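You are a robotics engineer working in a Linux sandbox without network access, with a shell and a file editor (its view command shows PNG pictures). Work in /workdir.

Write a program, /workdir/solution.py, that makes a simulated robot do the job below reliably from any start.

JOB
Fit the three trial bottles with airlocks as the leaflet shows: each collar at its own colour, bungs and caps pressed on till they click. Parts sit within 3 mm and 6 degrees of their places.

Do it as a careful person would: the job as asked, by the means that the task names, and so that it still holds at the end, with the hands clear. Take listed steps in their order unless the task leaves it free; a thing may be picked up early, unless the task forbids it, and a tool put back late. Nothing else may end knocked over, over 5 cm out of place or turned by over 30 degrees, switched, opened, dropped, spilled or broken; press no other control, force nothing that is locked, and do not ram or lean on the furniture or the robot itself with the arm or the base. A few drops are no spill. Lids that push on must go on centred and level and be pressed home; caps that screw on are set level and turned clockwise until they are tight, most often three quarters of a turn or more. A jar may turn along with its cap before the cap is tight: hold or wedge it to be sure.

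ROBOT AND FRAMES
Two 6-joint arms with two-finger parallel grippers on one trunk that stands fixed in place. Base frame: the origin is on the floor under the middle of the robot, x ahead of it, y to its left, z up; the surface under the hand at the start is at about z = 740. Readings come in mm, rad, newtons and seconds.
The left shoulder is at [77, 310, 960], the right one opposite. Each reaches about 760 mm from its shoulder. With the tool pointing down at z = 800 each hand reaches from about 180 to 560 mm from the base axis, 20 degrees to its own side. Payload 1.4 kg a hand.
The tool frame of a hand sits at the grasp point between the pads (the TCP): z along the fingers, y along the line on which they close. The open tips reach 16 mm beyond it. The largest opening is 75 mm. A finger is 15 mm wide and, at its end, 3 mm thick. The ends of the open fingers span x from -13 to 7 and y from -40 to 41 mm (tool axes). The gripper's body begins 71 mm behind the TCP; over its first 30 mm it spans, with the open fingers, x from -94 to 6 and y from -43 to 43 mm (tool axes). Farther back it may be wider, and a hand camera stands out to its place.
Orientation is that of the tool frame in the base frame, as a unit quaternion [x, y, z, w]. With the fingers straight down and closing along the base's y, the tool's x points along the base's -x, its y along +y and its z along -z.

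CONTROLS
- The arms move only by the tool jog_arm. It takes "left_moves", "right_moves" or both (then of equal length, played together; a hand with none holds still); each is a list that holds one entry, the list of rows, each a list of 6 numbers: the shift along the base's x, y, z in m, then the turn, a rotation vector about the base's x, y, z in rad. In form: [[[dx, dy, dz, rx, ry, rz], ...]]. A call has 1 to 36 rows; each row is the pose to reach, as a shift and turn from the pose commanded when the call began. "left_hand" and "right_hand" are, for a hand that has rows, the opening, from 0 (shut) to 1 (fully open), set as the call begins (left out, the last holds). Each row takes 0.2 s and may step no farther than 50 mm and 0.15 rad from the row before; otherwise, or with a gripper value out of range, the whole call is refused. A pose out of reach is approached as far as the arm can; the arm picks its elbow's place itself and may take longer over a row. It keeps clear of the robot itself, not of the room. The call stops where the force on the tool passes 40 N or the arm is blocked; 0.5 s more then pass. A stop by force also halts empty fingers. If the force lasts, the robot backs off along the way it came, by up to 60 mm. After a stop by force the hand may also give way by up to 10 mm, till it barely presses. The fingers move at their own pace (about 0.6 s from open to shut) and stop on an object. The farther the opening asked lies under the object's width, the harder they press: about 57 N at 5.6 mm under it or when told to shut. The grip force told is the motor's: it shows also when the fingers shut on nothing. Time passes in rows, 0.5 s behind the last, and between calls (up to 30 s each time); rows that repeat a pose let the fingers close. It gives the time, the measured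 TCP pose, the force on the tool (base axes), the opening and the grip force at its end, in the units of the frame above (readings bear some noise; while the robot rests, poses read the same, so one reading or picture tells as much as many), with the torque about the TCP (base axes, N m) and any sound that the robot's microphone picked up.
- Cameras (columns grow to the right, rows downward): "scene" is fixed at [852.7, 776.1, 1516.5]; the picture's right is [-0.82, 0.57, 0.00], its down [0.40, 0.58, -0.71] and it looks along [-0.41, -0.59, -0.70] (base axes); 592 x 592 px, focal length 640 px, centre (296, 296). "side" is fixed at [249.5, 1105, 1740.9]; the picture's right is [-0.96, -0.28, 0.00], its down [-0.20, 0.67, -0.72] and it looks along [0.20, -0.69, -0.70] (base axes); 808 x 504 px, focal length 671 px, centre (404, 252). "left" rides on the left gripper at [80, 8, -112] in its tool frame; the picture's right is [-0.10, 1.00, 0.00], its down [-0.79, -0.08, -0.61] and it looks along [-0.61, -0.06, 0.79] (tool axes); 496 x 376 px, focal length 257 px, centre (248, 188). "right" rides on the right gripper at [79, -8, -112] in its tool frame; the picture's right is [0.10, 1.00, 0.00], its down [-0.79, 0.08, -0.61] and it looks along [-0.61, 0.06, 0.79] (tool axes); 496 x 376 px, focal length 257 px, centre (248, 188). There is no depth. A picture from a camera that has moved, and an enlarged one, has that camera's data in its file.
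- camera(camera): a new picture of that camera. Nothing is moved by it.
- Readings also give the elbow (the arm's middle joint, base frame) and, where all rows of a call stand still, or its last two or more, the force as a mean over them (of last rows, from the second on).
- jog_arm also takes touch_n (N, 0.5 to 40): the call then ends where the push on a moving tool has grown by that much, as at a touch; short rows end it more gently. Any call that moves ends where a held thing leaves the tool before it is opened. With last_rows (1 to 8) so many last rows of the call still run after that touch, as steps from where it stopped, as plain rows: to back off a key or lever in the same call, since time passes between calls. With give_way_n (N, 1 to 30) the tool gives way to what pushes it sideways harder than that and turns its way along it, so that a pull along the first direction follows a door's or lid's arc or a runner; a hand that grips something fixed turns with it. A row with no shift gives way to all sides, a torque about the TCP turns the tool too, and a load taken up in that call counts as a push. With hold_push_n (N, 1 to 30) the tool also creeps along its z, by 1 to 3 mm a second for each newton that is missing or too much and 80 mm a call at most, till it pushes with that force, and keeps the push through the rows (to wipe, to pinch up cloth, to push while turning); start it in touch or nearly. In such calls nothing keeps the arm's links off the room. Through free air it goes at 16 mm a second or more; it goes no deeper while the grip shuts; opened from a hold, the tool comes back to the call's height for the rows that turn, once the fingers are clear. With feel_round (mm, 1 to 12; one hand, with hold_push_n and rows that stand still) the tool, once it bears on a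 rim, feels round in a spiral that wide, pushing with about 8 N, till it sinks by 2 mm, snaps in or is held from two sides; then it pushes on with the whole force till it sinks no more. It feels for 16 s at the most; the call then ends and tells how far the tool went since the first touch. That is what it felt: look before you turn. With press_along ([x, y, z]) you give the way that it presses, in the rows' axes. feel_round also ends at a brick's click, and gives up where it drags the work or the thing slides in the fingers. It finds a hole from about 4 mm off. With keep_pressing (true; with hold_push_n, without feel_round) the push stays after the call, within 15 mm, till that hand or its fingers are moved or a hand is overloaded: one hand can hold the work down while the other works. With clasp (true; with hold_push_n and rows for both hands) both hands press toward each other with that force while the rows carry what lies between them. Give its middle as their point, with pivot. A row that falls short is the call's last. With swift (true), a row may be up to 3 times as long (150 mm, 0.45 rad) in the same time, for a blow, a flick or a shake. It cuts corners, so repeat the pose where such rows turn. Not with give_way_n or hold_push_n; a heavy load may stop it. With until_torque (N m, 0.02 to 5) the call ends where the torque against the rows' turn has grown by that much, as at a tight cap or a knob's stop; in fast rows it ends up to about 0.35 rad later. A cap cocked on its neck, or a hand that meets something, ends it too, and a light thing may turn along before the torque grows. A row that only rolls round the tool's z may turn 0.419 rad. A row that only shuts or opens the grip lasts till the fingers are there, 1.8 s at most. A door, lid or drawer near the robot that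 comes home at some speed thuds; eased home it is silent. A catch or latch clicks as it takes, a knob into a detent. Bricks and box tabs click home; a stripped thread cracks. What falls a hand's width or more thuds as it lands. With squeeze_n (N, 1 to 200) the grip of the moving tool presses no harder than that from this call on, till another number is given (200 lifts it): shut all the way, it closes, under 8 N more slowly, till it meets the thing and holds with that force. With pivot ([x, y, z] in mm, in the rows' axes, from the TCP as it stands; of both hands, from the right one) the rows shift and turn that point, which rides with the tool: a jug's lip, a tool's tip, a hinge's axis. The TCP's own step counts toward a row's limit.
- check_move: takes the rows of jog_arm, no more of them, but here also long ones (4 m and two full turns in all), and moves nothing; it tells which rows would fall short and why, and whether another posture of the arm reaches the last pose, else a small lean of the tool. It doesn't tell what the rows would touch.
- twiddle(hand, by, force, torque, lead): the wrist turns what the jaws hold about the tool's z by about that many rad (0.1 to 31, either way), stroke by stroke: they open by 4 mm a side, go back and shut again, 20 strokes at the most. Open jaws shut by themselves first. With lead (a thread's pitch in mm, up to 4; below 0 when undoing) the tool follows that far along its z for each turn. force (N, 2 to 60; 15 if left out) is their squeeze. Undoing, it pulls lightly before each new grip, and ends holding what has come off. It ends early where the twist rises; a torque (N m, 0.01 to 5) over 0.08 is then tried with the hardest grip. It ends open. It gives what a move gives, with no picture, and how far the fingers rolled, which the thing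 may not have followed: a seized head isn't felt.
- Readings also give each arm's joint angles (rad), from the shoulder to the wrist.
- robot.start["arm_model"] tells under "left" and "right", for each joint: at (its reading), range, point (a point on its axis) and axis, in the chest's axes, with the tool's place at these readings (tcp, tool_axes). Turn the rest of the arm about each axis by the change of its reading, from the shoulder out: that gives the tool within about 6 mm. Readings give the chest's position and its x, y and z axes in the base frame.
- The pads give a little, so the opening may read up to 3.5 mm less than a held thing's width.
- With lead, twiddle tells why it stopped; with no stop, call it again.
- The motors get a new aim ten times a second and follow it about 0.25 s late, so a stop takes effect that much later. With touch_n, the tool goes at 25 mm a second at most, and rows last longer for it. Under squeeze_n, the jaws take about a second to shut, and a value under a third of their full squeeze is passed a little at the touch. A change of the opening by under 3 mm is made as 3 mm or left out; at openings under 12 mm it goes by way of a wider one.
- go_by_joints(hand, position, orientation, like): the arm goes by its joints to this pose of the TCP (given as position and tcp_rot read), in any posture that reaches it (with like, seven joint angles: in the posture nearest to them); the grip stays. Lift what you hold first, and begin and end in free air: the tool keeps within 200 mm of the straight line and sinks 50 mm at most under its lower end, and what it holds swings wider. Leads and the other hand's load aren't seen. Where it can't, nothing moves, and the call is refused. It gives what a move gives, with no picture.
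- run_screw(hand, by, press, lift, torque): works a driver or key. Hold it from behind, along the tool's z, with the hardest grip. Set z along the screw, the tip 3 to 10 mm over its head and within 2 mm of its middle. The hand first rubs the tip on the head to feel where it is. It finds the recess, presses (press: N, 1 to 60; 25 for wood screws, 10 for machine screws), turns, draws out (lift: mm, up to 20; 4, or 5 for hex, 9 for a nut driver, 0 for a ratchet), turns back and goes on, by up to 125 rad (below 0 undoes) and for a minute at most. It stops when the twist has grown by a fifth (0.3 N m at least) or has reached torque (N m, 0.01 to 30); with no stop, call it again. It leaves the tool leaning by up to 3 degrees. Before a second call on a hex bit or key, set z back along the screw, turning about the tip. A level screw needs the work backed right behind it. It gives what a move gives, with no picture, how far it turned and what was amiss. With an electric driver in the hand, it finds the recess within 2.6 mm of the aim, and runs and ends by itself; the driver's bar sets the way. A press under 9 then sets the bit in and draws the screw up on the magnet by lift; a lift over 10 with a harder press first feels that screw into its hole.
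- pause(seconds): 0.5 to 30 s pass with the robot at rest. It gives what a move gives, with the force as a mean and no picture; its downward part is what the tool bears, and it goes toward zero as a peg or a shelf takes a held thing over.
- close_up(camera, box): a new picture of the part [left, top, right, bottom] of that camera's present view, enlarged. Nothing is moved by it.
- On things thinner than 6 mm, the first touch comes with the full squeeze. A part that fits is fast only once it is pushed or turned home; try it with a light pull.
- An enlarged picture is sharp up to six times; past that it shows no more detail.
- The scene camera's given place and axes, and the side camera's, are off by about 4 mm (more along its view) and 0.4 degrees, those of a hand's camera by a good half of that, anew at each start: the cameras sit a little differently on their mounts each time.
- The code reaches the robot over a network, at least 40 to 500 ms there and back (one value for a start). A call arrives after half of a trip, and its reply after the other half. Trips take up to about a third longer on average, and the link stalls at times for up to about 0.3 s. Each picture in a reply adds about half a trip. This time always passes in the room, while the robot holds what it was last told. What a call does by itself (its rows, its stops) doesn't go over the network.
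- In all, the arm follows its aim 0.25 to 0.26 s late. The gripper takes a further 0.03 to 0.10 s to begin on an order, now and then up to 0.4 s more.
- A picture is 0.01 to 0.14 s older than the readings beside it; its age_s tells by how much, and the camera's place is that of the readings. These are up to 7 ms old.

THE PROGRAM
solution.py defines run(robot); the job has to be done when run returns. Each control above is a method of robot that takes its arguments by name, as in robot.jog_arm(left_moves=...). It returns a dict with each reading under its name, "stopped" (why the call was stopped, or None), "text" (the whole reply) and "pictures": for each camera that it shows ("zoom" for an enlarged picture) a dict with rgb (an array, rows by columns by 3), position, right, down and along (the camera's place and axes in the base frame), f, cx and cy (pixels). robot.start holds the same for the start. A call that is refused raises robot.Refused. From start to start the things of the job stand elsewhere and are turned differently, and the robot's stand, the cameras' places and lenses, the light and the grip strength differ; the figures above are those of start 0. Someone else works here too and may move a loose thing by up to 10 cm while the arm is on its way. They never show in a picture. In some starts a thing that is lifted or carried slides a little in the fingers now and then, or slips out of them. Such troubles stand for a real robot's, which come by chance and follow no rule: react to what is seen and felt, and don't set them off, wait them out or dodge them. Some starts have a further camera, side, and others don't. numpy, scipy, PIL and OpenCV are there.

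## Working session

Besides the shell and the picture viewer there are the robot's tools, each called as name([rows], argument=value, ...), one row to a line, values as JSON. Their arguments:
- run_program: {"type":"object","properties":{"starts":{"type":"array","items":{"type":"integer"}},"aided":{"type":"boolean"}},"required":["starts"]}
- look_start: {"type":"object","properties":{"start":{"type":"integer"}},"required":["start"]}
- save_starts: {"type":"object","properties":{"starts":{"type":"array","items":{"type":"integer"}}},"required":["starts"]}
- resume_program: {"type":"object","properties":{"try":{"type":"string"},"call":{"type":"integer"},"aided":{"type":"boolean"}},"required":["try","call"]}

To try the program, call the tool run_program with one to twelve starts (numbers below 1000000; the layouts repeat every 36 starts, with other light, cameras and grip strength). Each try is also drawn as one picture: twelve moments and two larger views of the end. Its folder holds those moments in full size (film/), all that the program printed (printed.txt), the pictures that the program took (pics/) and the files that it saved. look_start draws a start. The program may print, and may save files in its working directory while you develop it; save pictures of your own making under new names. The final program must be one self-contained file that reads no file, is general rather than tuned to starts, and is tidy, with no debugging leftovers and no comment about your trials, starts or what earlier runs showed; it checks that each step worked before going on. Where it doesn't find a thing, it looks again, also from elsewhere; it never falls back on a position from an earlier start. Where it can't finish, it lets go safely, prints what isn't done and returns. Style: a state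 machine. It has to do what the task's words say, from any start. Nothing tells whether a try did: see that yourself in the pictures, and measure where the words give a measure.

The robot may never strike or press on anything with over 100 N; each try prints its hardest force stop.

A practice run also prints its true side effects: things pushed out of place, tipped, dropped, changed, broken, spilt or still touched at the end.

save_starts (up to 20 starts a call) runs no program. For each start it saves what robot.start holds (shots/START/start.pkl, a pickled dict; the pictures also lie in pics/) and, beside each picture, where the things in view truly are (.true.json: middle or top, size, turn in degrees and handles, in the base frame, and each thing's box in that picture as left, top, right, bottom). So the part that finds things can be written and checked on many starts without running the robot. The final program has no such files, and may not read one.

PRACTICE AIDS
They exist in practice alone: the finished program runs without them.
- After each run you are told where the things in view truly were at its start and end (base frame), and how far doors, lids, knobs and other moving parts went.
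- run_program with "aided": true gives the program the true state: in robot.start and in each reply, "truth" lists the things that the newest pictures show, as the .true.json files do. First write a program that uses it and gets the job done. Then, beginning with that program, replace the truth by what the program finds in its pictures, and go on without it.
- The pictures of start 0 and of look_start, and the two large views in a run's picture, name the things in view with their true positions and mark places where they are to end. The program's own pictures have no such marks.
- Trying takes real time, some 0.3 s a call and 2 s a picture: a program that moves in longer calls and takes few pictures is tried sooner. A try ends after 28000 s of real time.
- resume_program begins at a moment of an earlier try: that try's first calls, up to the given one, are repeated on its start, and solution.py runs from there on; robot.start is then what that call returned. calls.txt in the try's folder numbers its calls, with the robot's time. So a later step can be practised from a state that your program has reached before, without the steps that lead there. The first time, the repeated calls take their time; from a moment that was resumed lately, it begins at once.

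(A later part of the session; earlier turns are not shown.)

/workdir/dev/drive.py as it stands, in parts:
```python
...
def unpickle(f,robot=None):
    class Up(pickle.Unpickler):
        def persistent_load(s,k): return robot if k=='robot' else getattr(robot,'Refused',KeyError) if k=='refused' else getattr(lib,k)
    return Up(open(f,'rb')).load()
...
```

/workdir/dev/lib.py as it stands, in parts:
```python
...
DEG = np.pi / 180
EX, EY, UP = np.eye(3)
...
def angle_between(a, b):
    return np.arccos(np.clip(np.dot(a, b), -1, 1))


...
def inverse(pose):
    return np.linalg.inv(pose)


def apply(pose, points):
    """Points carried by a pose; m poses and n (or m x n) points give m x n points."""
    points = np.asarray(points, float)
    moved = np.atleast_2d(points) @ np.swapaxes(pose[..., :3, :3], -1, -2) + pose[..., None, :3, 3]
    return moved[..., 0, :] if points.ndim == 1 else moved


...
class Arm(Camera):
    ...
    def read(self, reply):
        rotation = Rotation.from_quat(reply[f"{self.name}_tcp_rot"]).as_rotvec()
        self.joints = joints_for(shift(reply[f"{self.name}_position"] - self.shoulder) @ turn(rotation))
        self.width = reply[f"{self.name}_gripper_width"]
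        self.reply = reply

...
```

```bash
cd /workdir; cat src/65_grasping.py
```

```text
SPINS = turn(UP, np.arange(24) * np.pi / 12)
GRIP_SLANTS = np.array([0, 12, 24, 36, 45, 54, 65, 78, 90, 105, 118, 130, 140, 148]) * DEG
FINGER_ROOM, RELEASE_ROOM, LIFT, HOVER, REGRIP_COST = 5.5, 4.0, 45.0, 16.0, 9.0
PRESS_OPENING, NO_ROOM = 18.0, 100.0
SUPPORTS = ("table", "board")


@dataclass
class Grips:
    """Ways to hold a part: the tool's poses in its frame, the widths gripped, how far the tool
    has to back off to be well clear of it, and a cost for holding it poorly."""
    tools: np.ndarray
    widths: np.ndarray
    backs: np.ndarray
    costs: np.ndarray

    def __getitem__(self, index):
        return Grips(*(column[index] for column in vars(self).values()))

    @staticmethod
    def joined(sets):
        return Grips(*map(np.concatenate, zip(*(vars(grips).values() for grips in sets))))


def backing(shape, tools):
    return 50 - apply(inverse(tools), shape.corners)[..., 2].min(-1)


def pinches(shape, settings):
    """Pinches across a part's axis. Those that don't hold it, or bring the hand against it, cost infinitely.

    Each row of settings has a band's radius and ends, then the slant, height, depth, spin and skew.
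    """
    radius, low, high, slant, height, depth, spin, skew = settings.T
    tools = (turn(UP, spin) @ shift(np.outer(height - shape.height / 2, UP)) @ turn(EY, np.pi + slant)
             @ shift(-np.outer(depth, UP)) @ turn(UP, skew))
    band = (np.linspace(low, high, 80).T - shape.height / 2)[..., None] * UP
    x, _, z = np.moveaxis(apply(inverse(tools), band), -1, 0)
    contact = (high - low) * ((z < 15.7) & (z > -12) & (x < 5) & (x > 0.83 * z - 19)).mean(1)
    widths = 2 * radius / np.cos(skew) + 20 * abs(np.tan(skew))
    balls = np.vstack([FINGER_BALLS, FINGER_BALLS * [1, -1, 1, 1], HAND_BALLS + [0, 0, 0, 8], CAMERA_BALL + [0, 0, 0, 8]])
    sides = np.sign(balls[:, 1]) * (np.arange(len(balls)) < 2 * len(FINGER_BALLS))
    centres = apply(tools, balls[:, :3] + np.outer(widths / 2, sides)[..., None] * EY)
    holds = ((shape.distance(centres) - balls[:, 3]).min(1) > -0.6) & (contact >= 3.5) & (widths < OPEN - 12)
    costs = (7 * np.maximum(1 - contact / 10, 0) + 0.1 * np.maximum(depth - 9, 0) + 12 * abs(skew)
             + 2.5 * np.maximum(depth - 12.5, 0) * np.sin(slant) ** 2 + abs(height - shape.height / 2) / 30)
    return Grips(tools, widths, backing(shape, tools), np.where(holds, costs, np.inf))


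@cache
def grips_for(kind):
    """Pinches across a part's axis at all slants to it, and for short parts from end to end."""
    shape, slants = PARTS[kind].shape, np.r_[GRIP_SLANTS, -GRIP_SLANTS[1:]]
    grips = pinches(shape, np.array([(*band[:3], *setting, 0, 0) for band in PARTS[kind].bands
                                     for setting in itertools.product(slants, *band[3:])]))
    sets = [grips[np.isfinite(grips.costs)]]
    if 20 < shape.height < 66:
        tools = np.array([turn(UP, spin * 5 * DEG) @ turn(EY, np.pi / 2) @ turn(UP, roll * np.pi) @ shift(-depth * UP)
                          for spin, roll, depth in itertools.product((-1, 0, 1), (-0.5, 0.5), (6, 12))])
        sets.append(Grips(tools, np.full(12, shape.height), backing(shape, tools), np.full(12, 6.0)))
    return Grips.joined(sets)


def odd_grips(kind, judge, count=24):
    """Pinches for a part that is hard to get at: drawn at random, then bred from those that are judged best."""
    ranges = np.array([[(*band[:3], -GRIP_SLANTS[-1], band[1], band[4][0], 0, -0.5),
                        (*band[:3], GRIP_SLANTS[-1], band[2], 14.5, np.pi / 12, 0.5)] for band in PARTS[kind].bands])
    settings = RANDOM.uniform(ranges[:, 0], ranges[:, 1], (700, *ranges[:, 0].shape)).reshape(-1, 8)
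    for spread in (1, 0.7, 0.5, 0.3, 0):
        grips = pinches(PARTS[kind].shape, settings)
        holding = np.flatnonzero(np.isfinite(grips.costs))
        best = holding[np.argsort(judge(grips[holding]) + grips.costs[holding])[:count]]
        changes = spread * RANDOM.normal(0, [0, 0, 0, 0.15, 4, 1.5, 0.1, 0.15], (15, len(best), 8))
        settings = np.vstack([settings[best], *(settings[best] + changes)])
        settings[:, 5], settings[:, 7] = settings[:, 5].clip(0, 15), settings[:, 7].clip(-0.55, 0.55)
    return grips[best]


def held_grip(arm):
    """The one grip that an arm has on its part."""
    tool = inverse(arm.held.pose)
    width = max(arm.held_width + 1, arm.width)
    return Grips(tool[None], np.array([width]), np.array([backing(arm.held.shape, tool)]), np.zeros(1))


def fingertip(tool):
    """The point between the finger tips that is lowest in a pose of the tool."""
    return np.array([np.clip(-60 * tool[2, 0], -7, 6.5), 0, 16])


def presses_for(shape):
    """Ways to set the finger tips on the middle of a part's top."""
    slants = np.arange(-54, 55, 6) * DEG
    tools = np.array([shift(shape.height / 2 * UP) @ tool @ shift(-fingertip(tool))
                      for tool in turn(EY, np.pi + slants)])
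    wrist_levers = apply(tools, -TOOL - WRIST * UP)[:, 0]
    return Grips(tools, np.full(len(tools), PRESS_OPENING), np.full(len(tools), 40.0), abs(wrist_levers) / 9)


@dataclass
class Reach:
    """For each grip, the best tool pose at some site, its cost, and a rank that also grades those without room."""
    tools: np.ndarray
    costs: np.ndarray
    ranks: np.ndarray


def reach(arm, site, grips, obstacles, room, lift, bases=(), near=None, reserve=0.2):
    """How well an arm can hold a part at a site, back off from it, and lift it from there.

    The fingers stand `room` off the part. They may come close to the supports and the bases.
    `near` is a posture to keep to, and `reserve` the room that the joints should have left.
    """
    tools = site @ SPINS @ grips.tools[:, None]
    tilts = np.arccos(np.clip(-tools[..., 2, 2], -1, 1))
    ranks = np.full(tilts.shape, np.inf)
    rows, columns = np.nonzero(tilts < 100 * DEG)
    rows, columns = (index[arm.solve(tools[rows, columns])[1] > 0.02] for index in (rows, columns))
    poses, backs = tools[rows, columns], grips.backs[rows, None] * UP
    joints, limits = arm.solve(np.array([poses, poses @ shift(-0.3 * backs), poses @ shift(-backs),
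                                         shift(lift * UP) @ poses]))
    usable = limits.min(0) > 0.1 * reserve
    rows, columns, joints, limits = rows[usable], columns[usable], joints[:, usable], limits.min(0)[usable]
    if len(rows):
        centres, radii = arm.balls(joints, grips.widths[rows] + 2 * room)
        centres, radii = centres[:, :, :-len(UPPER_ARM_BALLS)], radii[:-len(UPPER_ARM_BALLS)]
        radii = radii + np.clip(0.35 * (radii - 2), 0, 7)
        close = [thing for thing in obstacles if thing.kind in SUPPORTS or thing in bases]
        loose = [thing for thing in obstacles if thing.kind in PARTS and thing not in close]
        fixed = [thing for thing in obstacles if thing not in close + loose]
        ground = clearance(centres[0], radii, close, 3.0)
        loose, fixed = (clearance(centres, radii, things, 9.0).min(0) for things in (loose, fixed))
        cost = (2 * (tilts[rows, columns] / (45 * DEG)) ** 2 + 25 * reserve * np.maximum(1 - limits / reserve, 0) ** 2
                + 0.5 * (3 - ground) + 10 * (1 - loose / 9) ** 2 + 12 * (1 - fixed / 9) ** 2
                + abs(joints[0, :, 5]) * 0.3)
        if near is not None:
            cost += np.interp(travel(near, joints[2]), (0, 80, 1000), (0, 4, 14))
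        lack = np.maximum([0.7 - ground, 0.5 - fixed, -8 - loose], 0).sum(0)
        ranks[rows, columns] = cost + (lack > 0) * (NO_ROOM + 10 * lack)
    best = np.arange(len(ranks)), ranks.argmin(1)
    return Reach(tools[best], np.where(ranks[best] < NO_ROOM, ranks[best], np.inf), ranks[best])


def reach_seat(arm, bench, job, grips, short=0.0):
    """How well an arm can fit a part with each grip, and watch it go in; it may be let go `short` of its seat."""
    part, base = PARTS[job[0]], bench.base(*job)
    site = bench.seat(*job) @ shift((part.drop + short) * UP)
    beneath = [thing for (_, colour), thing in bench.fitted.items() if colour == job[1]]
    obstacles = [thing for thing in bench.obstacles() if not (part.drop and thing is base)]
    found = reach(arm, site, grips, obstacles, RELEASE_ROOM, part.depth - part.drop + HOVER + 15, beneath + [base],
                  reserve=0.4)
    slants = np.arccos(np.clip(-grips.tools[:, 2, 2], -1, 1))
    hidden = unit(apply(grips.tools, arm.mount[:3, 3]))[:, 2] > np.cos(21 * DEG)
    found.costs += 4 * hidden + 0.7 * (slants / (45 * DEG)) ** 2
    found.costs[abs(grips.tools[:, 2, 1]) > 0.1] = np.inf
    if job[0] in ("body", "bell"):
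        tips = apply(grips.tools, [(-7, 0, 16), (6.5, 0, 16), (-22, 0, -2), (6.5, 0, -12)])[..., 2].min(1)
        found.costs[tips + part.shape.height / 2 < part.depth - part.drop - short + 2] = np.inf
    return found


def reach_rest(arm, bench, site):
    """How well an arm can put its part down at a site; from a little above it, if the fingers stick out."""
    for drop in (0, 3, 6, 10, 14):
        found = reach(arm, shift(drop * UP) @ site, held_grip(arm), bench.obstacles(), RELEASE_ROOM, LIFT)
        found.costs += 2 * drop
        if np.isfinite(found.costs[0]):
            break
    return found


def rest_sites(bench, thing, tilts):
    """Poses in which a part could be put down to be gripped anew, with a cost for each."""
    others = [other for other in bench.things() if other is not thing and other.kind != "board"]
    for spot, tilt in itertools.product(bench.free_spots(thing), tilts):
        for heading in np.arange(8 if tilt % 180 else 1) * np.pi / 4:
            there = resting(thing.kind, spot, heading, tilt * DEG)
            gap = clearance(there.corners, 0, others, 20.0)
            if gap > 9:
                yield there.pose, (20 - gap) / 4 + 3 * (tilt > 0) + 10 * (tilt > 0 and thing.kind == "cap")


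@dataclass
class Route:
    """The first leg of a part's way: who takes it how, and to which seat or else which rest."""
    cost: float
    thing: Thing
    arm: Arm
    width: float
    back: float
    tool: np.ndarray
    job: tuple = None
    rest: np.ndarray = None


class Router:
    """Finds the cheapest way to a seat for parts of one kind, by way of rests if that pays.

    Grips like those of the `failed` routes cost more. A `thorough` one tries odd grips too.
    """

    def __init__(self, arms, bench, kind, failed, thorough):
        self.arms, self.bench, sets = arms, bench, [grips_for(kind)]
        for arm, thing in itertools.product(arms * thorough, bench.loose):
            if thing.kind == kind:
                sets.append(odd_grips(kind, lambda grips: self.picks(arm, thing, grips).ranks))
        self.grips = Grips.joined(sets)
        self.dislikes = np.tile(self.grips.costs, (len(arms), 1))
        for route in failed:
            unlike = norm(self.grips.tools[:, 2, :3] - route.thing.axis @ route.tool[:3, :3]) / (20 * DEG)
            self.dislikes[arms.index(route.arm)] += 7 * np.exp(-unlike ** 2)
        self.jobs = [job for job in bench.due() if job[0] == kind]
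        self.seats = np.array([[reach_seat(arm, bench, job, self.grips).costs for arm in arms]
                               for job in self.jobs])
        self.rests = None

    def survey_rests(self, thing):
        """The rests, and the cost of going on by each of them for each arm and grip."""
        obstacles = [other for other in self.bench.obstacles() if other is not thing]
        sites = list(rest_sites(self.bench, thing, PARTS[thing.kind].rests))
        there = np.array([[reach(arm, site, self.grips, obstacles, FINGER_ROOM, LIFT).costs for arm in self.arms]
                          for site, _ in sites]).reshape(-1, *self.seats.shape[1:])
        onward, extras = self.seats.min(0), REGRIP_COST + np.array([cost for _, cost in sites])
        for _ in range(2):
            remaining = (there + self.dislikes + onward).min((1, 2), initial=np.inf)
            by_rest = 0.5 * there + (extras + remaining)[:, None, None]
            onward = np.minimum(onward, by_rest.min(0, initial=np.inf))
        self.rests = [site for site, _ in sites], by_rest

    def picks(self, arm, thing, grips, near=None):
        """How well an arm can take a loose part with each grip."""
        heading, tilt = np.arctan2(thing.axis[1], thing.axis[0]), angle_between(thing.axis, UP)
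        site = leaning(thing.place, heading, tilt) @ turn(UP, -heading * (tilt < 4 * DEG))
        obstacles = [other for other in self.bench.obstacles() if other is not thing]
        return reach(arm, site, grips, obstacles, FINGER_ROOM, LIFT, near=near)

    def route(self, thing, keep=None):
        """The cheapest Route for a loose part; `keep` is an arm that already looks at it."""
        picks = [self.picks(arm, thing, self.grips, arm.joints if arm is keep else None) for arm in self.arms]
        costs = np.array([pick.costs + 5 * (keep not in (None, arm)) for pick, arm in zip(picks, self.arms)])
        costs = costs + self.dislikes
        totals = costs + self.seats
        if totals.min() > costs.min() + REGRIP_COST + self.seats.min() + 4:
            if self.rests is None:
                self.survey_rests(thing)
            totals = np.concatenate([totals, costs + self.rests[1]])
        goal, hand, grip = np.unravel_index(totals.argmin(), totals.shape)
        raised = apply(shift(14 * UP) @ thing.pose, thing.shape.surface(8))
        covered = clearance(raised, 0, [other for other in self.bench.loose if other is not thing]) < -3
        cost = totals.min() + 30 * covered + 40 * (thing.score < PARTS[thing.kind].sure)
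        route = Route(cost, thing, self.arms[hand], self.grips.widths[grip], self.grips.backs[grip],
                      picks[hand].tools[grip])
        if goal < len(self.jobs):
            route.job = self.jobs[goal]
        else:
            route.rest = self.rests[0][goal - len(self.jobs)]
        return route
```

```bash
cd /workdir; cat src/40_robot.py; cat dev/drive.py
```

```text
# ---------------------------------------------------------------------------------------------
# The robot: kinematics, cameras and arms
# ---------------------------------------------------------------------------------------------

SHOULDER_REACH, UPPER_ARM, FOREARM, WRIST = 20.0, 264.0, np.array([-60.0, 0, 245]), 74.0
TOOL = np.array([44, 0, 166.3])
JOINT_LIMITS = np.array([[-2.0, -1.45, 0.45, -1.5, -1.4, -2.02], [2.0, 2.0, 2.95, 1.5, 1.4, 2.02]])
COMPLIANCE = np.array([0.2, 0.2, 0.24, 5.2, 5.2, 5.2]) * DEG  # per N m
FLEX = 0.13                                                   # the links' give, as a share of the motors'
RUN_UP = np.array([0.4, 0.9, 1.4, 1.8, 1.4, 1.4]) * DEG       # takes up the friction's slack


class Hitch(Exception):
    """A step did not work."""


class Lost(Hitch):
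    """A part is not where it should be."""

    def __init__(self, part, how):
        super().__init__(f"the {part.kind} {how}")
        self.part = part


def link_poses(joints):
    """Poses of the upper arm, forearm, wrist and tool in the shoulder's frame."""
    swing, lift, elbow, pitch, yaw, roll = np.moveaxis(joints, -1, 0)
    upper = turn(UP, swing) @ shift(SHOULDER_REACH * EX) @ turn(EY, lift)
    fore = upper @ shift(UPPER_ARM * UP) @ turn(EY, elbow)
    wrist = fore @ shift(FOREARM) @ turn(EY, pitch) @ shift(WRIST * UP)
    return upper, fore, wrist, wrist @ turn(EX, yaw) @ turn(UP, roll) @ shift(TOOL)


def stretch(elbow):
    """How far the wrist is from the shoulder."""
    return norm(apply(turn(EY, elbow), FOREARM) + UPPER_ARM * UP)


def joints_for(tool):
    """The elbow-up joint angles for tool poses in the shoulder's frame; straight if too far."""
    wrist = apply(tool, -TOOL)
    swing = np.arctan2(wrist[..., 1], wrist[..., 0])
    axes = turn(UP, -swing) @ tool
    pitch = np.arctan2(axes[..., 0, 2], axes[..., 2, 2]) % (2 * np.pi)
    out = norm(wrist[..., :2]) - SHOULDER_REACH - WRIST * np.sin(pitch)
    rise, fore = wrist[..., 2] - WRIST * np.cos(pitch), norm(FOREARM)
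    bend = np.arccos(np.clip((out ** 2 + rise ** 2 - UPPER_ARM ** 2 - fore ** 2)
                             / (2 * UPPER_ARM * fore), -1, 1))
    lift = np.arctan2(out, rise) - np.arctan2(fore * np.sin(bend), UPPER_ARM + fore * np.cos(bend))
    elbow = bend - np.arctan2(FOREARM[0], FOREARM[2])
    return np.stack([swing, lift, elbow, pitch - lift - elbow,
                     np.arcsin(np.clip(-axes[..., 1, 2], -1, 1)),
                     np.arctan2(axes[..., 1, 0], axes[..., 1, 1])], -1)


class Camera:
    """A fixed camera. The errors of its told pose are learnt from sightings of the stand."""

    spread = np.r_[[5.0] * 3, [0.4 * DEG] * 3]

    def __init__(self, robot, name):
        self.robot, self.name = robot, name
        self.first = robot.start["pictures"][name]
        self.errors, self.sightings = np.zeros(len(self.spread)), []

    def told(self):
        return camera_pose(self.first)

    def corrected(self, told, errors):
        return nudge(told, errors)

    def learn(self, view, seen, stand):
        """Take in that the stand was fitted as `seen` in a view of this camera."""
        floor = np.diag(np.r_[[0.4] * 3, [0.15 * DEG] * 3] ** 2)
        weight = np.linalg.cholesky(np.linalg.inv(seen.covariance + floor)).T
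        self.sightings.append((camera_pose(view.picture), inverse(view.pose) @ seen.thing.pose,
                               stand.pose, weight))

        def misfit(scaled):
            return np.concatenate([scaled] + [
                weight @ twist_between(truth, self.corrected(told, scaled * self.spread) @ relative)
                for told, relative, truth, weight in self.sightings])

        solution = least_squares(misfit, self.errors / self.spread, loss="soft_l1", f_scale=2.5)
        self.errors = solution.x * self.spread

    def present(self):
        """A view with the camera's present pose, to aim with."""
        return View(self.first, self.corrected(self.told(), self.errors))

    def take(self, window=None):
        """A new picture: all of it, or the window [left, top, right, bottom] enlarged."""
        if window is None:
            picture = self.robot.camera(camera=self.name)["pictures"][self.name]
        else:
            window = [int(round(edge)) for edge in window]
            picture = self.robot.close_up(camera=self.name, box=window)["pictures"]["zoom"]
        return View(picture, self.corrected(camera_pose(picture), self.errors))

    def window(self, points, border):
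        """The window that shows these points with a border in mm, or None if they are outside."""
        view = self.present()
        pixels, middle = view.project(points), points.mean(0)
        if not view.shows(middle[None])[0]:
            return None
        low, high = pixels.min(0), pixels.max(0)
        half = ((high - low) / 2 + border * view.scale(middle)) / view.size
        half = np.clip(half.max(), 1 / 12, 1 / 2) * view.size
        centre = np.clip((low + high) / 2, half, view.size - half)
        return np.r_[centre - half, centre + half]


class Arm(Camera):
    """An arm with its hand camera. Joint angles are as read; poses are true ones.

    Its errors are those of the joint readings, of the shoulder's place and lean, of the tool's
    place and of the camera's lean. Friction makes each joint trail its aim; the moves allow for it.
    """

    spread = np.r_[np.array([1, 1, 1, 4, 1.5, 3]) * DEG, [18.0] * 3, [0.6 * DEG] * 2,
                   [1.5] * 3, [0.25 * DEG] * 3]

    def __init__(self, robot, name):
        super().__init__(robot, name)
        self.side = 1 if name == "left" else -1
        self.shoulder = np.array(robot.start["chest position"]) + [60, 300 * self.side, 0]
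        self.read(robot.start)
        self.told_mount = self.mount = inverse(self.read_pose(self.joints)) @ camera_pose(self.first)
        self.aim, self.adrift, self.trim = self.joints, True, np.zeros(3)
        self.held, self.held_width, self.snaps = None, 0.0, 0
        self.play = np.array([0.08, 0.22, 0.15, 0.45, 0.5, 0.5]) * DEG

    def read(self, reply):
        rotation = Rotation.from_quat(reply[f"{self.name}_tcp_rot"]).as_rotvec()
        self.joints = joints_for(shift(reply[f"{self.name}_position"] - self.shoulder) @ turn(rotation))
        self.width = reply[f"{self.name}_gripper_width"]
        self.reply = reply

    def read_pose(self, joints):
        return shift(self.shoulder) @ link_poses(joints)[-1]

    def base(self, errors):
        return shift(self.shoulder + errors[6:9] + self.trim) @ turn(np.r_[errors[9:11], 0])

    def told(self):
        return self.read_pose(self.joints) @ self.told_mount

    def corrected(self, told, errors):
        joints = joints_for(shift(-self.shoulder) @ told @ inverse(self.told_mount))
        tool = self.base(errors) @ link_poses(joints + errors[:6])[-1]
        return tool @ nudge(np.eye(4), errors[11:]) @ self.mount

    def check_mount(self):
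        """Learn where the camera truly sits from the edges of the open fingers."""
        view = View(self.take().picture, self.told_mount)
        view.doubt = 0.01
        guesses = [Thing("fingers", OPEN_FINGERS, shift(deeper * view.pose[:3, 2])) for deeper in range(-8, 9, 2)]
        seen = best_fit(guesses, [view], 6, leeway(3, 1e-4), (2, 1.5, 1, 1))
        if seen.match > 0.55:
            self.mount = inverse(seen.thing.pose) @ self.told_mount
        return seen.match > 0.55

    def pose(self, joints=None):
        joints = self.joints if joints is None else joints
        return self.base(self.errors) @ link_poses(joints + self.errors[:6])[-1] @ shift(self.errors[11:14])

    def solve(self, poses):
        """The joint angles for tool poses, and the room left to their limits.

        The room is in rad, or in tenths of a metre by which the arm could still stretch.
        """
        true = joints_for(inverse(self.base(self.errors)) @ poses @ shift(-self.errors[11:14]))
        joints = true - self.errors[:6]
        low, high = np.minimum(joints, true), np.maximum(joints, true)
        room = np.minimum(low - JOINT_LIMITS[0], JOINT_LIMITS[1] - high).min(-1)
        return joints, np.minimum(room, (stretch(JOINT_LIMITS[0, 2]) - stretch(low[..., 2])) / 100)

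    def balls(self, joints, opening):
        """The centres and radii of balls that fill the arm, finger tips first."""
        hand = np.vstack([FINGER_BALLS, FINGER_BALLS * [1, -1, 1, 1], HAND_BALLS,
                          CAMERA_BALL * [1, self.side, 1, 1]])
        groups = (hand, WRIST_BALLS, FOREARM_BALLS, UPPER_ARM_BALLS)
        upper, fore, wrist, tool = (self.base(self.errors) @ link for link in link_poses(joints + self.errors[:6]))
        links = (tool @ shift(self.errors[11:14]), wrist, fore, upper)
        centres = np.concatenate([apply(link, group[:, :3]) for link, group in zip(links, groups)], -2)
        outward, count = (tool[..., :3, 1] * np.asarray(opening)[..., None] / 2)[..., None, :], len(FINGER_BALLS)
        centres[..., :count, :] += outward
        centres[..., count:2 * count, :] -= outward
        return centres, np.vstack(groups)[:, 3]

    def bulk(self, joints=None):
        """The arm as an obstacle: as it stands now, or at these joint angles."""
        balls = self.balls(self.joints if joints is None else joints, self.width)
        return Thing("arm", Balls(np.column_stack(balls)), np.eye(4))

    def fingers(self):
        return [Thing("finger", block, self.pose() @ shift(side * self.width / 2 * EY))
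                for side, blocks in FINGER_BLOCKS.items() for block in blocks]

    def load(self):
        """The held part, where it is now."""
        return self.held.at(self.pose() @ self.held.pose)

    def jog(self, path, **options):
        """Play one row for each set of joint angles; returns whether all were played."""
        for first in range(0, len(path), 36):
            start, piece = self.read_pose(self.aim), np.array(path[first:first + 36])
            rows = [(twist_between(start, pose) * [1e-3, 1e-3, 1e-3, 1, 1, 1]).tolist()
                    for pose in self.read_pose(piece)]
            self.read(self.robot.jog_arm(**{f"{self.name}_moves": [rows]}, **options))
            self.snaps += "snap" in self.reply["text"]
            stopped = self.reply["stopped"] or "out of reach" in self.reply["text"]
            self.aim, self.adrift = (self.joints, True) if stopped else (piece[-1], self.adrift)
            if self.held is not None and (self.width < 0.7 * self.held_width or "left the tool" in self.reply["text"]):
                part, self.held = self.load(), None
                raise Lost(part, "slipped out of the grip")
            if stopped:
                return False
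        return True

    def timed(self, corners, pace):
        """Rows through these joint angles, at most `pace` mm apart and eased at every corner."""
        rows = []
        for start, end in zip(corners, corners[1:]):
            poses = self.read_pose(np.linspace(start, end, 13))
            steps = np.array([twist_between(a, b) for a, b in zip(poses, poses[1:])])
            length = 12 * max(norm(steps[:, :3]).max(), 330 * norm(steps[:, 3:]).max())
            count = int(length / pace) + 1 + (length > pace)
            strides = np.minimum(np.minimum(np.arange(count), np.arange(count)[::-1]) + 0.5, 1)
            rows += list(start + (np.cumsum(strides) / strides.sum())[:, None] * (end - start))
        return rows

    def go(self, corners, pace=42.0, touching=False):
        """Move through joint angles, aiming past the last by the friction's lag.

        A move that ends in free air shows where the motors' aim truly lies, and what the lag is.
        """
        corners = [self.joints] + list(corners)
        heading = np.tanh((corners[-1] - corners[-2]) / (0.12 * DEG))
        aim = corners[-1] + self.play * heading
        if not self.jog(self.timed([self.aim] + corners[1:-1] + [aim], pace) + [aim]):
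            return False
        missed = corners[-1] - self.joints
        if touching:
            return True
        if self.adrift:
            self.aim, self.adrift = self.aim - missed, False
        elif pace < 12:
            missed = np.clip(missed, -DEG, DEG) * heading ** 2
            self.aim = self.aim - 0.4 * missed
            self.play = np.clip(self.play + 0.1 * missed * heading, 0.03 * DEG, DEG)
        return True

    def glide(self, pose, pace=14.0, touching=False):
        """Move the tool straight to a pose, as far as the joints allow; False if it was stopped."""
        start = self.pose()
        twist = twist_between(start, pose)
        shares = np.linspace(0, 1, 21)
        room = self.solve(np.array([nudge(start, share * twist) for share in shares]))[1]
        share = shares[np.cumprod(room >= min(room[0], 0) - 0.005) > 0][-1]
        shares = np.linspace(0, share, int(share * norm(twist[:3]) / 25) + 2)[1:]
        return self.go(self.solve(np.array([nudge(start, part * twist) for part in shares]))[0], pace, touching)

    def short_of(self, pose):
        """The way from where the tool is to a pose."""
        return pose[:3, 3] - self.pose()[:3, 3]

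    def settle(self, pose, tolerance):
        """Glide to a pose in free air, and again while the tool stays off it."""
        for _ in range(3):
            if not self.glide(pose, 8):
                return False
            if norm(self.short_of(pose)) < tolerance:
                break
        return True

    def descend(self, pose):
        """Come down on a pose with every joint running one way, so that each lags as it did last time."""
        joints, above = self.solve(np.array([pose, shift(18 * UP) @ pose]))[0]
        run_up = np.where(above - joints > -0.1 * DEG, 1, -1) * np.maximum(abs(above - joints), RUN_UP)
        aim = self.aim + joints - self.joints
        return self.jog(self.timed([self.aim, aim + run_up, aim + run_up], 12)
                        + self.timed([aim + run_up, aim, aim], 5))

    def creep(self, way, pace=4.0):
        """Go on in a straight line, keeping the lag that the joints have."""
        poses = shift(np.outer(np.linspace(0, 1, int(norm(way) / pace) + 2), way)) @ self.pose()
        aims = self.aim + self.solve(poses)[0] - self.joints
        return self.jog([*aims[1:], aims[-1]])

    def push_down(self, tip, forces):
        """Push straight down with a point of the tool, ever harder, till something snaps or the point slides."""
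        joints, aim, self.snaps = self.joints, self.aim, 0
        levers = (apply(self.pose(joints + 1e-4 * np.eye(6)), tip) - apply(self.pose(), tip))[:, 2] / 1e-4
        for leads in np.outer(forces, -COMPLIANCE * levers * 1e-3):
            pushed = self.jog(self.timed([self.aim, aim + leads], 8) + [aim + leads])
            slide = apply(self.pose(), tip) - apply(self.pose(joints + FLEX * leads), tip)
            if not pushed or self.snaps or norm(slide * [1, 1, 0.3]) > 7:
                return

    def grip(self, opening, squeeze=200):
        """Set the fingers, with the aim eased so that the arm stays where it is."""
        if opening > 0:
            self.held = None
        eased = self.aim + np.clip(self.joints - self.aim, -self.play, self.play)
        self.jog([eased], squeeze_n=squeeze, **{f"{self.name}_hand": min(float(opening) / OPEN, 1.0)})
"""Development driver: logs, overlays and checkpoints round the Job."""
import lib,pickle,time,os,sys,json,traceback
from lib import *
np.set_printoptions(precision=1,suppress=True,linewidth=200)
U=np.array([1,1,1,57.3,57.3,57.3])
class Proxy:
    def __init__(s,robot): s.r=robot;s.start=robot.start;s.Refused=robot.Refused;s.n=0;s.last=None
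    def __getattr__(s,k):
        if k.startswith('__'): raise AttributeError(k)
        def call(**kw): s.n+=1;s.last=getattr(s.r,k)(**kw);return s.last
        return call
def remake(picture,pose,doubt,screens,slack=None):
    v=View(picture,pose);v._slack=slack;v.doubt=doubt;v.screens=screens;return v
class Pk(pickle.Pickler):
    def reducer_override(s,o):
        if isinstance(o,View): return remake,(dict(rgb=o.rgb,f=o.focal,cx=o.centre[0],cy=o.centre[1]),o.pose,o.doubt,o.screens,getattr(o,'_slack',None))
        return NotImplemented
    def persistent_id(s,o):
        if isinstance(o,Proxy): return 'robot'
        if isinstance(o,type) and o.__name__=='Refused': return 'refused'
        if o is UNSURVEYED: return 'UNSURVEYED'
        if isinstance(o,(Lathe,Block)): return next((k for k,v in vars(lib).items() if v is o),None)
def unpickle(f,robot=None):
    class Up(pickle.Unpickler):
        def persistent_load(s,k): return robot if k=='robot' else getattr(robot,'Refused',KeyError) if k=='refused' else getattr(lib,k)
    return Up(open(f,'rb')).load()
def slacked(v,u):
    if not isinstance(getattr(v,'_slack',None),tuple): return u
    m,sl=v._slack;o=u-v.project(m);return u+sl[:2]*v.scale(m)+sl[2]*o+sl[3]*o[::-1]*[-1,1]
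def overlay(name,things,views,others=()):
    ims=[]
    for v in views:
        im=v.rgb.copy()
        for i,t in enumerate(things):
            for u in v.outline(t,t.shape.step*1.3,list(others)+[x for x in things if x is not t])[1]:
                u=slacked(v,u);cv2.circle(im,(int(u[0]),int(u[1])),1,[(0,255,0),(255,0,255),(0,255,255)][i%3],-1)
        ims.append(cv2.resize(im,None,fx=376/im.shape[0],fy=376/im.shape[0],interpolation=cv2.INTER_AREA))
    if ims: cv2.imwrite(name,np.hstack(ims)[...,::-1])
_ee=lib.edge_equations
def _ee2(thing,view,middle,slack,reach,others): view._slack=(middle,slack);return _ee(thing,view,middle,slack,reach,others)
lib.edge_equations=_ee2
def run(robot):
    out=open('out.txt','w');R=Proxy(robot);os.makedirs('ov',exist_ok=True);os.makedirs('ck',exist_ok=True)
    def P(*a): print(*a,file=out,flush=True)
    lib.print=lambda *a:(P('##',*a),print(*a))
    cfg=json.load(open('/workdir/tmp/cfg.json')) if os.path.exists('/workdir/tmp/cfg.json') else {}
    if robot.start['clock']>1:
        job,name,R.n=unpickle(cfg['resume'],R);state=getattr(job,name);exec(cfg.get('patch',''))
    else: job=Job(R);state=job.calibrate
    cur=[''];JL=[]
    jog=Arm.jog
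    def jog2(a,path,**kw):
        q0,a0=a.joints,a.aim
        try: return jog(a,path,**kw)
        finally:
            JL.append((R.n,cur[0],sys._getframe(1).f_code.co_name,a.name,q0,a0,np.array(path),a.joints))
            t=a.reply['text'];extra=[l for l in t.split('\n') if not l.startswith(('left_','right_','clock','chest','left joints','right joints','stops so far'))]
            if extra or cur[0] in cfg.get('verbose',[]):
                P('    jog',R.n,a.name[0],a.pose()[:3,3],'lag',twist_between(a.pose(),a.pose(path[-1]))[:3],'F',np.array(a.reply[a.name+'_force']),'w',a.width,a.reply[a.name+'_grip_force'],*extra)
    Arm.jog=jog2
    rg=lib.regard
    def rg2(a,view,others=(),margin=0):
        h=a.held;res=rg(a,view,others,margin)
        if cur[0]=='carry' or norm(twist_between(h.pose,a.held.pose)*U)>3: P('    regard',R.n,h.kind,'d',twist_between(h.pose,a.held.pose)*U)
        if cur[0]=='carry': overlay('ov/%04d_regard.jpg'%R.n,[lib.as_seen(a)],[view])
        return res
    lib.regard=rg2
    def true_near(kind,p):
        T=[t for t in (R.last or {}).get('truth',[]) or [] if t['name'].endswith(kind)]
        if T:
            t=min(T,key=lambda t:norm(t['centre']-p))
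            if norm(t['centre']-p)<35: return t
    def log_fit(things,F,views,others):
        nm='%04d_%s_%s'%(R.n,cur[0],F[0].thing.kind.split()[-1]);overlay('ov/%s.jpg'%nm,[f.thing for f in F],views,others)
        T=[true_near(f.thing.kind,f.thing.place) for f in F]
        Pk(open('ov/%s.pkl'%nm,'wb')).dump((things,F,views,others));pickle.dump(T,open('ov/%s.tru'%nm,'wb'))
        if len(F)==1: more=['d',twist_between(things[0].pose,F[0].thing.pose)*U]
        else:
            seat=job.bench.seat_on(F[1].thing.pose,job.job);rel=F[0].thing.place-seat[:3,3]
            more=['rel',rel,'%.1fdeg'%(angle_between(F[0].thing.axis,F[1].thing.axis)/DEG),'base',F[1].thing.place-job.bench.base(*job.job).place]
            if all(T): more+=['ERR',(F[0].thing.place-F[1].thing.place)-(np.array(T[0]['centre'])-T[1]['centre']),'tilt',T[0].get('tilt')]
        P('    fit',R.n,'v%d'%len(views),*['%s m%.2f/%d'%(f.thing.kind,merit(f),f.seen) for f in F],*more)
    fb=lib.fit_on_base
    def fb2(starts,prior,views):
        F=fb(starts,prior,views);log_fit(starts[0][:2],F,views,starts[0][2:]);return F
    lib.fit_on_base=fb2
    lc=lib.look_closely
    def lc2(thing,views,others,level):
        f=lc(thing,views,others,level);log_fit([thing],[f],views,others);return f
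    lib.look_closely=lc2
    st0=Job.step
    def step2(j,state):
        def guarded():
            try: return state()
            except (ValueError,cv2.error): P(traceback.format_exc());print(traceback.format_exc());raise
        return st0(j,guarded)
    Job.step=step2
    fp=lib.find_parts
    def fp2(w,V,known,b,hints=()):
        if len(V)>15 and not os.path.exists('data.pkl'):
            pickle.dump(([('scene' if v.size[0]==592 else 'hand',v.picture,v.pose,v.screens[4:]) for v in V],job.bench.stand.pose,{a.name:(a.errors,a.sightings,a.mount) for a in job.rig.arms},job.rig.scene.errors),open('data.pkl','wb'))
        r=fp(w,V,known,b,hints);P('    found',len(V),'; '.join('%s %s t%d %.2f'%(t.kind,t.place.round().astype(int),angle_between(t.axis,UP)/DEG,t.score) for t in r));return r
    lib.find_parts=fp2
    t0=time.time()
    while state is not None:
        cur[0]=state.__name__;n0=R.n
        if cur[0] in('choose','align','insert','recover','carry','press','check','survey'): Pk(open('ck/%04d_%s.pkl'%(R.n,cur[0]),'wb')).dump((job,cur[0],R.n))
        P('%s call %d t=%.0f real=%.0f cpu=%.0f'%(cur[0],R.n,max(a.reply['clock'] for a in job.rig.arms),time.time()-t0,time.process_time()))
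        state=job.step(state);r=job.route
        if cur[0] in('choose','approach') and r is not None and state is not None and state.__name__!='recover':
            P('    route %s %s t%d %s cost %.1f slant %d tilt %d back %d trim %s ->'%(r.thing.kind,r.thing.place,angle_between(r.thing.axis,UP)/DEG,r.arm.name,r.cost,angle_between(-r.tool[:3,2],r.thing.axis)/DEG,angle_between(-r.tool[:3,2],UP)/DEG,r.back,r.arm.trim),r.job or r.rest[:3,2:].T.ravel())
        if cfg.get('until') and len(job.bench.fitted)>=cfg['until'] and state is not None and state.__name__=='choose': state=job.finish
    pickle.dump(JL,open('jogs.pkl','wb'))
    P('END fitted',len(job.bench.fitted),'hitches',job.hitches,'real=%.0f cpu=%.0f'%(time.time()-t0,time.process_time()))
def zoom(things,v,others=(),half=42,k=5.,at=None,dots=True):
    at=things[0].place if at is None else at
    s=v.scale(at);c=slacked(v,v.project(at));up=unit(v.project(at+UP)-v.project(at));A=np.array([[-up[1],up[0]],-up])
    g=np.stack(np.meshgrid(*[np.arange(-half,half,1/k)]*2),-1);im=sample(v.rgb,c+s*g@A).copy()
    for i,t in enumerate(things if dots else []):
        for u in v.outline(t,1.5,list(others)+[x for x in things if x is not t])[1]:
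            u=slacked(v,u);p=((u-c)/s@A.T+half)*k
            cv2.circle(im,(int(p[0]),int(p[1])),1,[(0,255,0),(255,0,255),(0,255,255)][i%3],-1)
    return im[...,::-1]
```

```bash
cd /workdir; cat src/75_looking.py; cat src/55_bench.py
```

```text
# ---------------------------------------------------------------------------------------------
# Close looks at the work in hand
# ---------------------------------------------------------------------------------------------

OFFSETS = np.linspace(-9, 9, 21)


def pinched(part):
    """A part in the tool's frame, centred and set straight as flat fingers do it."""
    across = part.axis[1]
    lean = np.cross(part.axis, np.sign(across) * EY if abs(across) > 0.8 else unit(part.axis * [1, 0, 1]))
    return part.at(nudge(part.pose, np.r_[-part.place[1] * EY, lean]))


def as_seen(arm):
    """The held part where it is now, flattened as much as the fingers' opening shows."""
    load = arm.load()
    if load.kind == "bung" and abs(arm.held.axis[1]) < 0.5:
        load.shape = Squashed(BUNG, arm.held.pose[1, :3], np.clip((arm.width + 0.7) / (2 * BUNG.radius), 0.5, 1))
    return load


def in_fingers(arm, shifts, turn_about_y):
    """A prior on a held part: it may slide between the fingers and turn about their line."""
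    return leeway((shifts, 0.4, shifts), np.array([0.7 * DEG, turn_about_y, 0.7 * DEG]), arm.pose())


def regard(arm, view, others=(), margin=0.0):
    """Find how the held part sits in the fingers; True if it has slid, which has to fit better by a margin."""
    load, tool = as_seen(arm), arm.pose()
    pivot, towards = tool @ shift(10 * UP), unit(view.eye - load.place)
    guesses = [load.at(shift(nearer * towards) @ pivot @ turn(EY, angle) @ inverse(pivot) @ load.pose)
               for angle in np.array([0, -7, 7, -15, 15, -26, 26]) * DEG for nearer in (0, -4, 4)]
    coarse = view.around(load.place, load.shape.bound + 25, 45 / load.shape.bound)
    guesses = sorted((coarse.slide(guess, 9, others) for guess in guesses), key=lambda guess: -guess.score)[:3]
    guesses = [load] + [load.at(tool @ pinched(guess.at(inverse(tool) @ guess.pose)).pose) for guess in guesses]
    seen = max((fit(guess, in_fingers(arm, 3, 6 * DEG), [view], (2, 1.5, 1, 1, 0.7, 0.5), others)
                for guess in guesses), key=merit)
    kept = fit(load, in_fingers(arm, 0.7, 1.5 * DEG), [view], (1, 0.7, 0.5), others)
    slid = merit(seen) > merit(kept) + margin
    if slid:
        arm.held = arm.held.at(inverse(tool) @ seen.thing.pose)
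    return slid


def sight_loose(rig, arm, thing, lenience):
    """A loose part as it truly lies. A small difference is put down to the arm's error."""
    others = solid(other for other in rig.bench.things() if other is not thing)
    seen = look_closely(thing, rig.views(arm, thing.corners, 22), others, thing.place[2] + arm.trim[2])
    found = grounded(seen.thing, others)
    sunk = arm.trim[2] + found.place[2] - seen.thing.place[2]
    if merit(seen) * lenience < PARTS[thing.kind].there or abs(sunk) > 15 * lenience:
        raise Lost(thing, "is not where it was")
    moved = (found.place - thing.place) * [1, 1, 0]
    if norm(moved) < 10:
        found = found.at(shift(-moved) @ found.pose)
    arm.trim = arm.trim + found.place - seen.thing.place
    return Thing(found.kind, found.shape, found.pose)


def footing(bench, job):
    """A job's base in one with all that stays put round it, and the things that may hide them."""
    base = bench.base(*job)
    firm = [thing for (kind, colour), thing in bench.fitted.items()
            if colour == job[1] and kind not in (job[0], "bell")] or [base]
    others = [thing for thing in (bench.stand, *bench.fitted.values())
              if thing not in firm and thing is not bench.fitted.get(job)]
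    return as_one(firm, base), others


def as_one(things, lead):
    """Things joined into one, with the kind and pose of the leading one."""
    return Thing(lead.kind, Stack([thing.at(inverse(lead.pose) @ thing.pose) for thing in things]), lead.pose)


def shifted(way, *things):
    return [thing.at(shift(way) @ thing.pose) for thing in things]


def fit_on_base(starts, prior, views):
    """The best Fits of a part and its base together, from starts of (part, base, *others)."""
    return max((fit_together([part, base], [prior, leeway(2.5, 0.7 * DEG)], views, (2, 1.5, 1, 0.7, 0.5), others)
                for part, base, *others in starts), key=lambda fits: fits[0].match + fits[1].match)


def views_of_seat(rig, arm, job, part):
    """Views of a part, its seat and the bottle's shoulder."""
    return rig.views(arm, np.vstack([part.corners, part.at(rig.bench.seat(*job)).corners,
                                     circle_points(rig.bench.seat("bottle", job[1])[:3, 3] + 10 * UP, 26, 9)[0]]), 9)


def sight_base(rig, arm, job):
    """Fit the held part and its base together, and trim the arm by it; returns the seat's pose."""
    base, others = footing(rig.bench, job)
    views = views_of_seat(rig, arm, job, arm.load())
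    arm.held = pinched(arm.held)
    loads, starts = [as_seen(arm)], []
    if regard(arm, views[0], others + [base], 0.07):
        loads.append(as_seen(arm))
    for load in loads:
        way = best_offset(load, base, grid(OFFSETS, OFFSETS, OFFSETS), 3 if arm.trim.any() else 5, views, others)
        sight = unit(load.place - views[0].eye)
        nearer = 0.5 * (way @ sight) * sight
        starts.append(shifted(-nearer, load) + shifted(way - nearer, base, *others))
        if norm(way) > 1:
            starts.append([load, base, *others])
    load, base = fit_on_base(starts, in_fingers(arm, 1.5, 3 * DEG), views)
    arm.held = arm.held.at(inverse(arm.pose()) @ load.thing.pose)
    if foot_sign(load.thing, views, others + [base.thing] * (job[0] == "body")) < -0.15:
        arm.held = flipped(arm.held)
        raise Hitch(f"the {job[0]} is upside down")
    if base.match < 0.2 and base.seen > 500:
        raise Hitch(f"the {base.thing.kind} for the {job[0]} is not where it was")
    seat = rig.bench.seat_on(base.thing.pose, job)
    error = rig.bench.seat(*job)[:3, 3] - seat[:3, 3]
    arm.trim = arm.trim + error
    return shift(error) @ seat


def sight_seated(rig, arm, job):
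    """Fit a part that has been let go together with its base; returns its Fit and the seat's pose."""
    (base, others), part = footing(rig.bench, job), rig.bench.fitted[job]
    views = views_of_seat(rig, arm, job, part)
    views[0].doubt, ways = 4.0, grid(OFFSETS[4:-4], OFFSETS[4:-4], np.arange(-2, PARTS[job[0]].depth + 3))
    way, starts = best_offset(base, part, ways, 7, views, others), []
    coarse = views[0].around(part.place - 20 * UP, 90, 1.6)
    for guess in [part] + shifted(way, part) * bool(norm(way) > 1):
        starts.append(shifted(coarse.slide(as_one([guess, base], guess), 9, others).place - guess.place,
                              guess, base, *others))
    views[0].doubt = 0.05
    part, base = fit_on_base(starts, leeway(3, 4 * DEG), views)
    return part, rig.bench.seat_on(base.thing.pose, job)
class Bench:
    """What is known of the things on the table."""

    def __init__(self):
        self.trunk, self.furniture, self.stand = TRUNK, UNSURVEYED, None
        self.loose, self.fitted, self.unsure = [], {}, []

    def things(self):
        if self.furniture is UNSURVEYED:
            return UNSURVEYED
        return self.furniture + [self.stand] + list(self.fitted.values()) + self.loose

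    def obstacles(self):
        return self.trunk + [TABLE] + self.things()

    def seat(self, kind, colour):
        """The pose in which a part belongs on the bottle of this colour."""
        if kind == "stand":
            return self.stand.pose @ shift(WELLS[colour])
        return self.seat(PARTS[kind].base, colour) @ shift(PARTS[kind].rise * UP)

    def base(self, kind, colour):
        return self.stand if kind == "bottle" else self.fitted[PARTS[kind].base, colour]

    def seat_on(self, pose, job):
        """The seat for a job, given the pose in which its base is seen."""
        return pose @ inverse(self.base(*job).pose) @ self.seat(*job)

    def mark_fitted(self, kind, colour):
        self.fitted[kind, colour] = Thing(kind, PARTS[kind].shape, self.seat(kind, colour))

    def take_in(self, found):
        """Note parts that were found: as fitted if they just sit in a seat that is due, else as loose."""
        for thing in found:
            jobs = [job for job in self.due() if job[0] == thing.kind and not PARTS[thing.kind].clicks
                    and norm(thing.place - self.seat(*job)[:3, 3]) < 6 and thing.axis[2] > np.cos(8 * DEG)]
            if jobs:
                self.mark_fitted(*jobs[0])
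            else:
                self.loose.append(thing)

    def follow_stand(self, views):
        """Move the stand, with all that is on it, if these views show it somewhere else."""
        carried = {job: thing.at(inverse(self.stand.pose) @ thing.pose) for job, thing in self.fitted.items()}
        views = [view for view in views if view.shows(self.stand.corners).mean() > 0.6]
        for guess, view in itertools.product((self.stand, None), views):
            seen = find_stand(view, guess, carried=carried.values())
            if seen is not None:
                stand = on_table(seen.thing, view)
                if norm(stand.corners - self.stand.corners).max() > 10:
                    self.stand = stand
                    self.fitted = {job: thing.at(stand.pose @ thing.pose) for job, thing in carried.items()}
                return

    def unfitted(self):
        return [job for step in LEAFLET_STEPS for job in step if job not in self.fitted]

    def due(self):
        """What is left of the first leaflet step that isn't finished."""
        step = next((step for step in LEAFLET_STEPS if not set(step) <= set(self.fitted)), [])
        return [job for job in step if job not in self.fitted]

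    def bounds(self):
        """The corners of the area where parts may lie."""
        front = self.furniture[5].place - [170, 0, 0]
        return np.array([front[0], front[1] - 1000]), np.array([front[0] + 560, front[1] + 90])

    def free_spots(self, without, count=9):
        """Level places with room round them, spread over the boards and the table between."""
        boards = self.furniture[:2]
        corners = np.vstack([board.corners for board in boards])
        outline = cv2.convexHull(np.float32(corners[:, :2]))
        spots = grid(*(np.arange(corners[:, k].min(), corners[:, k].max(), 15) for k in (0, 1)), [TABLE_TOP])
        spots = spots[[cv2.pointPolygonTest(outline, tuple(spot[:2]), True) > 25 for spot in spots]]
        inside = np.max([(board.shape.corners.max(0) - abs(apply(inverse(board.pose), spots)))[:, :2].min(1)
                         for board in boards], axis=0)
        spots[:, 2] += 10 * (inside > 0)
        others = [thing for thing in self.things() if thing.kind != "board" and thing is not without]
        room = np.minimum(abs(inside) + 8, clearance((spots + 10 * UP)[:, None], 0, others, 70.0))
        chosen = []
        while len(chosen) < count and room.max() > without.shape.radius + 12:
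            chosen.append(spots[room.argmax()])
            room[norm(spots - chosen[-1]) < 65] = 0
        return chosen
```

```bash
cd /workdir/dev; cat t_far.py | head -20; cat > t_x.py <<'E'
import glob,sys
from drive import *
TIPS=np.array([(-7, 0, 16), (6.5, 0, 16), (-22, 0, -2), (6.5, 0, -12)])
for d in sorted(glob.glob('/workdir/runs/03[78]*')):
    L=open(d+'/out.txt').read().split('\n')
    for f in sorted(glob.glob(d+'/ck/*_insert.pkl')):
        job,name,n=unpickle(f)
        if job.arm.held.kind!='bell': continue
        t=apply(inverse(job.arm.held.pose),TIPS)[:,2].min()+12.75
        i=[k for k,l in enumerate(L) if l.startswith('insert call %d '%n)][0]
        rel=[]
        for l in L[i+1:]:
            if not l.startswith(' '): break
            if 'rel [' in l: rel.append(l.split('rel [')[1].split(']')[0].split()[-1])
        print(d[-7:],n,'tips over foot %.1f'%t,'slant %d'%(angle_between(-job.arm.held.axis,UP)/DEG),rel, 'room %.1f'%(t-34.2+float(rel[-1])) if rel else '')
E
python3 t_x.py
```

```text
from drive import *
import glob
def ck(run,call):
    d=glob.glob('/workdir/runs/%s'%run)[0];f=[x for x in sorted(glob.glob(d+'/ck/*.pkl')) if int(x.split('/')[-1][:4])>=call][0]
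    return unpickle(f)[0]
if __name__=='__main__':
  s=pickle.load(open('/workdir/shots/0/start.pkl','rb'));print([np.round(j['range'],2) for j in s['arm_model']['left']['joints']] if 'joints' in s['arm_model']['left'] else s['arm_model']['left'])
  for run,call,kind in (('030_start12',420,'body'),('030_start21',590,'body'),('030_start9',731,'bell')):
    job=ck(run,call);B=job.bench
    ro=Router(job.rig.arms,B,kind,[])
    for t in B.loose:
        if t.kind!=kind: continue
        print(run,t.place,t.axis,t.score,'seats',ro.seats.min((0,2)))
        ob=[o for o in B.obstacles() if o is not t]
        site=leaning(t.place,np.arctan2(t.axis[1],t.axis[0]),angle_between(t.axis,UP))
        for a in job.rig.arms:
            for nm,o in (('none',[]),('table',[TABLE]),('supp',[x for x in ob if x.kind in SUPPORTS]),('all',ob)):
                r=reach(a,site,ro.grips,o,FINGER_ROOM,LIFT);k=r.costs.argmin()
                print('  ',a.name,nm,np.isfinite(r.costs).sum(),r.costs.min().round(1),'tilt',(angle_between(-r.tools[k][:3,2],UP)/DEG).round(),a.solve(r.tools[k])[0].round(2).tolist())
        print('   near',[(o.kind,clearance(apply(t.pose,t.shape.surface(5)),0,[o],99.).round()) for o in ob if clearance(apply(t.pose,t.shape.surface(5)),0,[o],99.)<90])
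start42 580 tips over foot 15.3 slant 36 ['25.3'] room 6.4
start42 611 tips over foot 17.0 slant 44 ['26.4', '21.5'] room 4.3
start42 663 tips over foot 16.3 slant 64 ['27.', '22.9'] room 5.0
start48 528 tips over foot 16.7 slant 12 ['27.9', '22.'] room 4.5
start48 561 tips over foot 16.5 slant 24 ['26.5', '22.'] room 4.3
start48 611 tips over foot 15.2 slant 64 ['24.7'] room 5.7
start60 716 tips over foot 15.8 slant 23 ['25.8'] room 7.4
start60 748 tips over foot 17.4 slant 36 ['29.1', '24.5'] room 7.7
start60 778 tips over foot 14.9 slant 66 ['25.5'] room 6.2
start61 530 tips over foot 16.7 slant 12 ['24.3'] room 6.8
start61 558 tips over foot 17.0 slant 55 ['26.1', '21.8'] room 4.6
start61 602 tips over foot 13.8 slant 35 ['28.8', '23.2'] room 2.8
start64 508 tips over foot 15.5 slant 36 ['24.7'] room 6.0
start64 537 tips over foot 16.8 slant 44 ['26.4', '20.7'] room 3.3
start64 567 tips over foot 16.0 slant 35 ['25.5'] room 7.3
start67 552 tips over foot 15.2 slant 36 ['26.5', '22.7'] room 3.7
start67 591 tips over foot 17.3 slant 45 ['26.5', '20.9'] room 4.0
start67 646 tips over foot 19.2 slant 52 ['26.6', '21.5'] room 6.5
start63 521 tips over foot 15.2 slant 23 ['24.8'] room 5.8
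start63 550 tips over foot 18.0 slant 91 ['24.6'] room 8.4
start63 602 tips over foot 18.6 slant 80 ['25.9'] room 10.3
start65 500 tips over foot 17.1 slant 11 ['24.6'] room 7.5
start65 529 tips over foot 13.9 slant 35 ['24.6'] room 4.3
start65 559 tips over foot 12.7 slant 44 ['25.2'] room 3.7
start66 527 tips over foot 14.7 slant 36 ['25.4'] room 5.9
start66 564 tips over foot 14.7 slant 36 ['26.5', '21.7'] room 2.2
start66 621 tips over foot 16.3 slant 11 ['25.8'] room 7.9
start68 518 tips over foot 17.1 slant 24 ['26.9', '22.7'] room 5.6
start68 551 tips over foot 18.7 slant 24 ['25.4'] room 9.9
start68 581 tips over foot 15.2 slant 36 ['27.1', '24.8'] room 5.8
start69 554 tips over foot 16.2 slant 11 ['24.7'] room 6.7
start69 583 tips over foot 17.0 slant 36 ['26.4', '23.5'] room 6.3
start69 617 tips over foot 16.1 slant 11 ['27.', '21.9'] room 3.8
start70 626 tips over foot 17.4 slant 12 ['25.7'] room 8.9
start70 659 tips over foot 11.5 slant 35 ['26.5', '20.8'] room -1.9
start70 747 tips over foot 14.4 slant 54 ['25.6'] room 5.8
start70 821 tips over foot 13.5 slant 11 ['24.5'] room 3.8
start70 856 tips over foot 16.8 slant 79 ['25.4'] room 8.0
```

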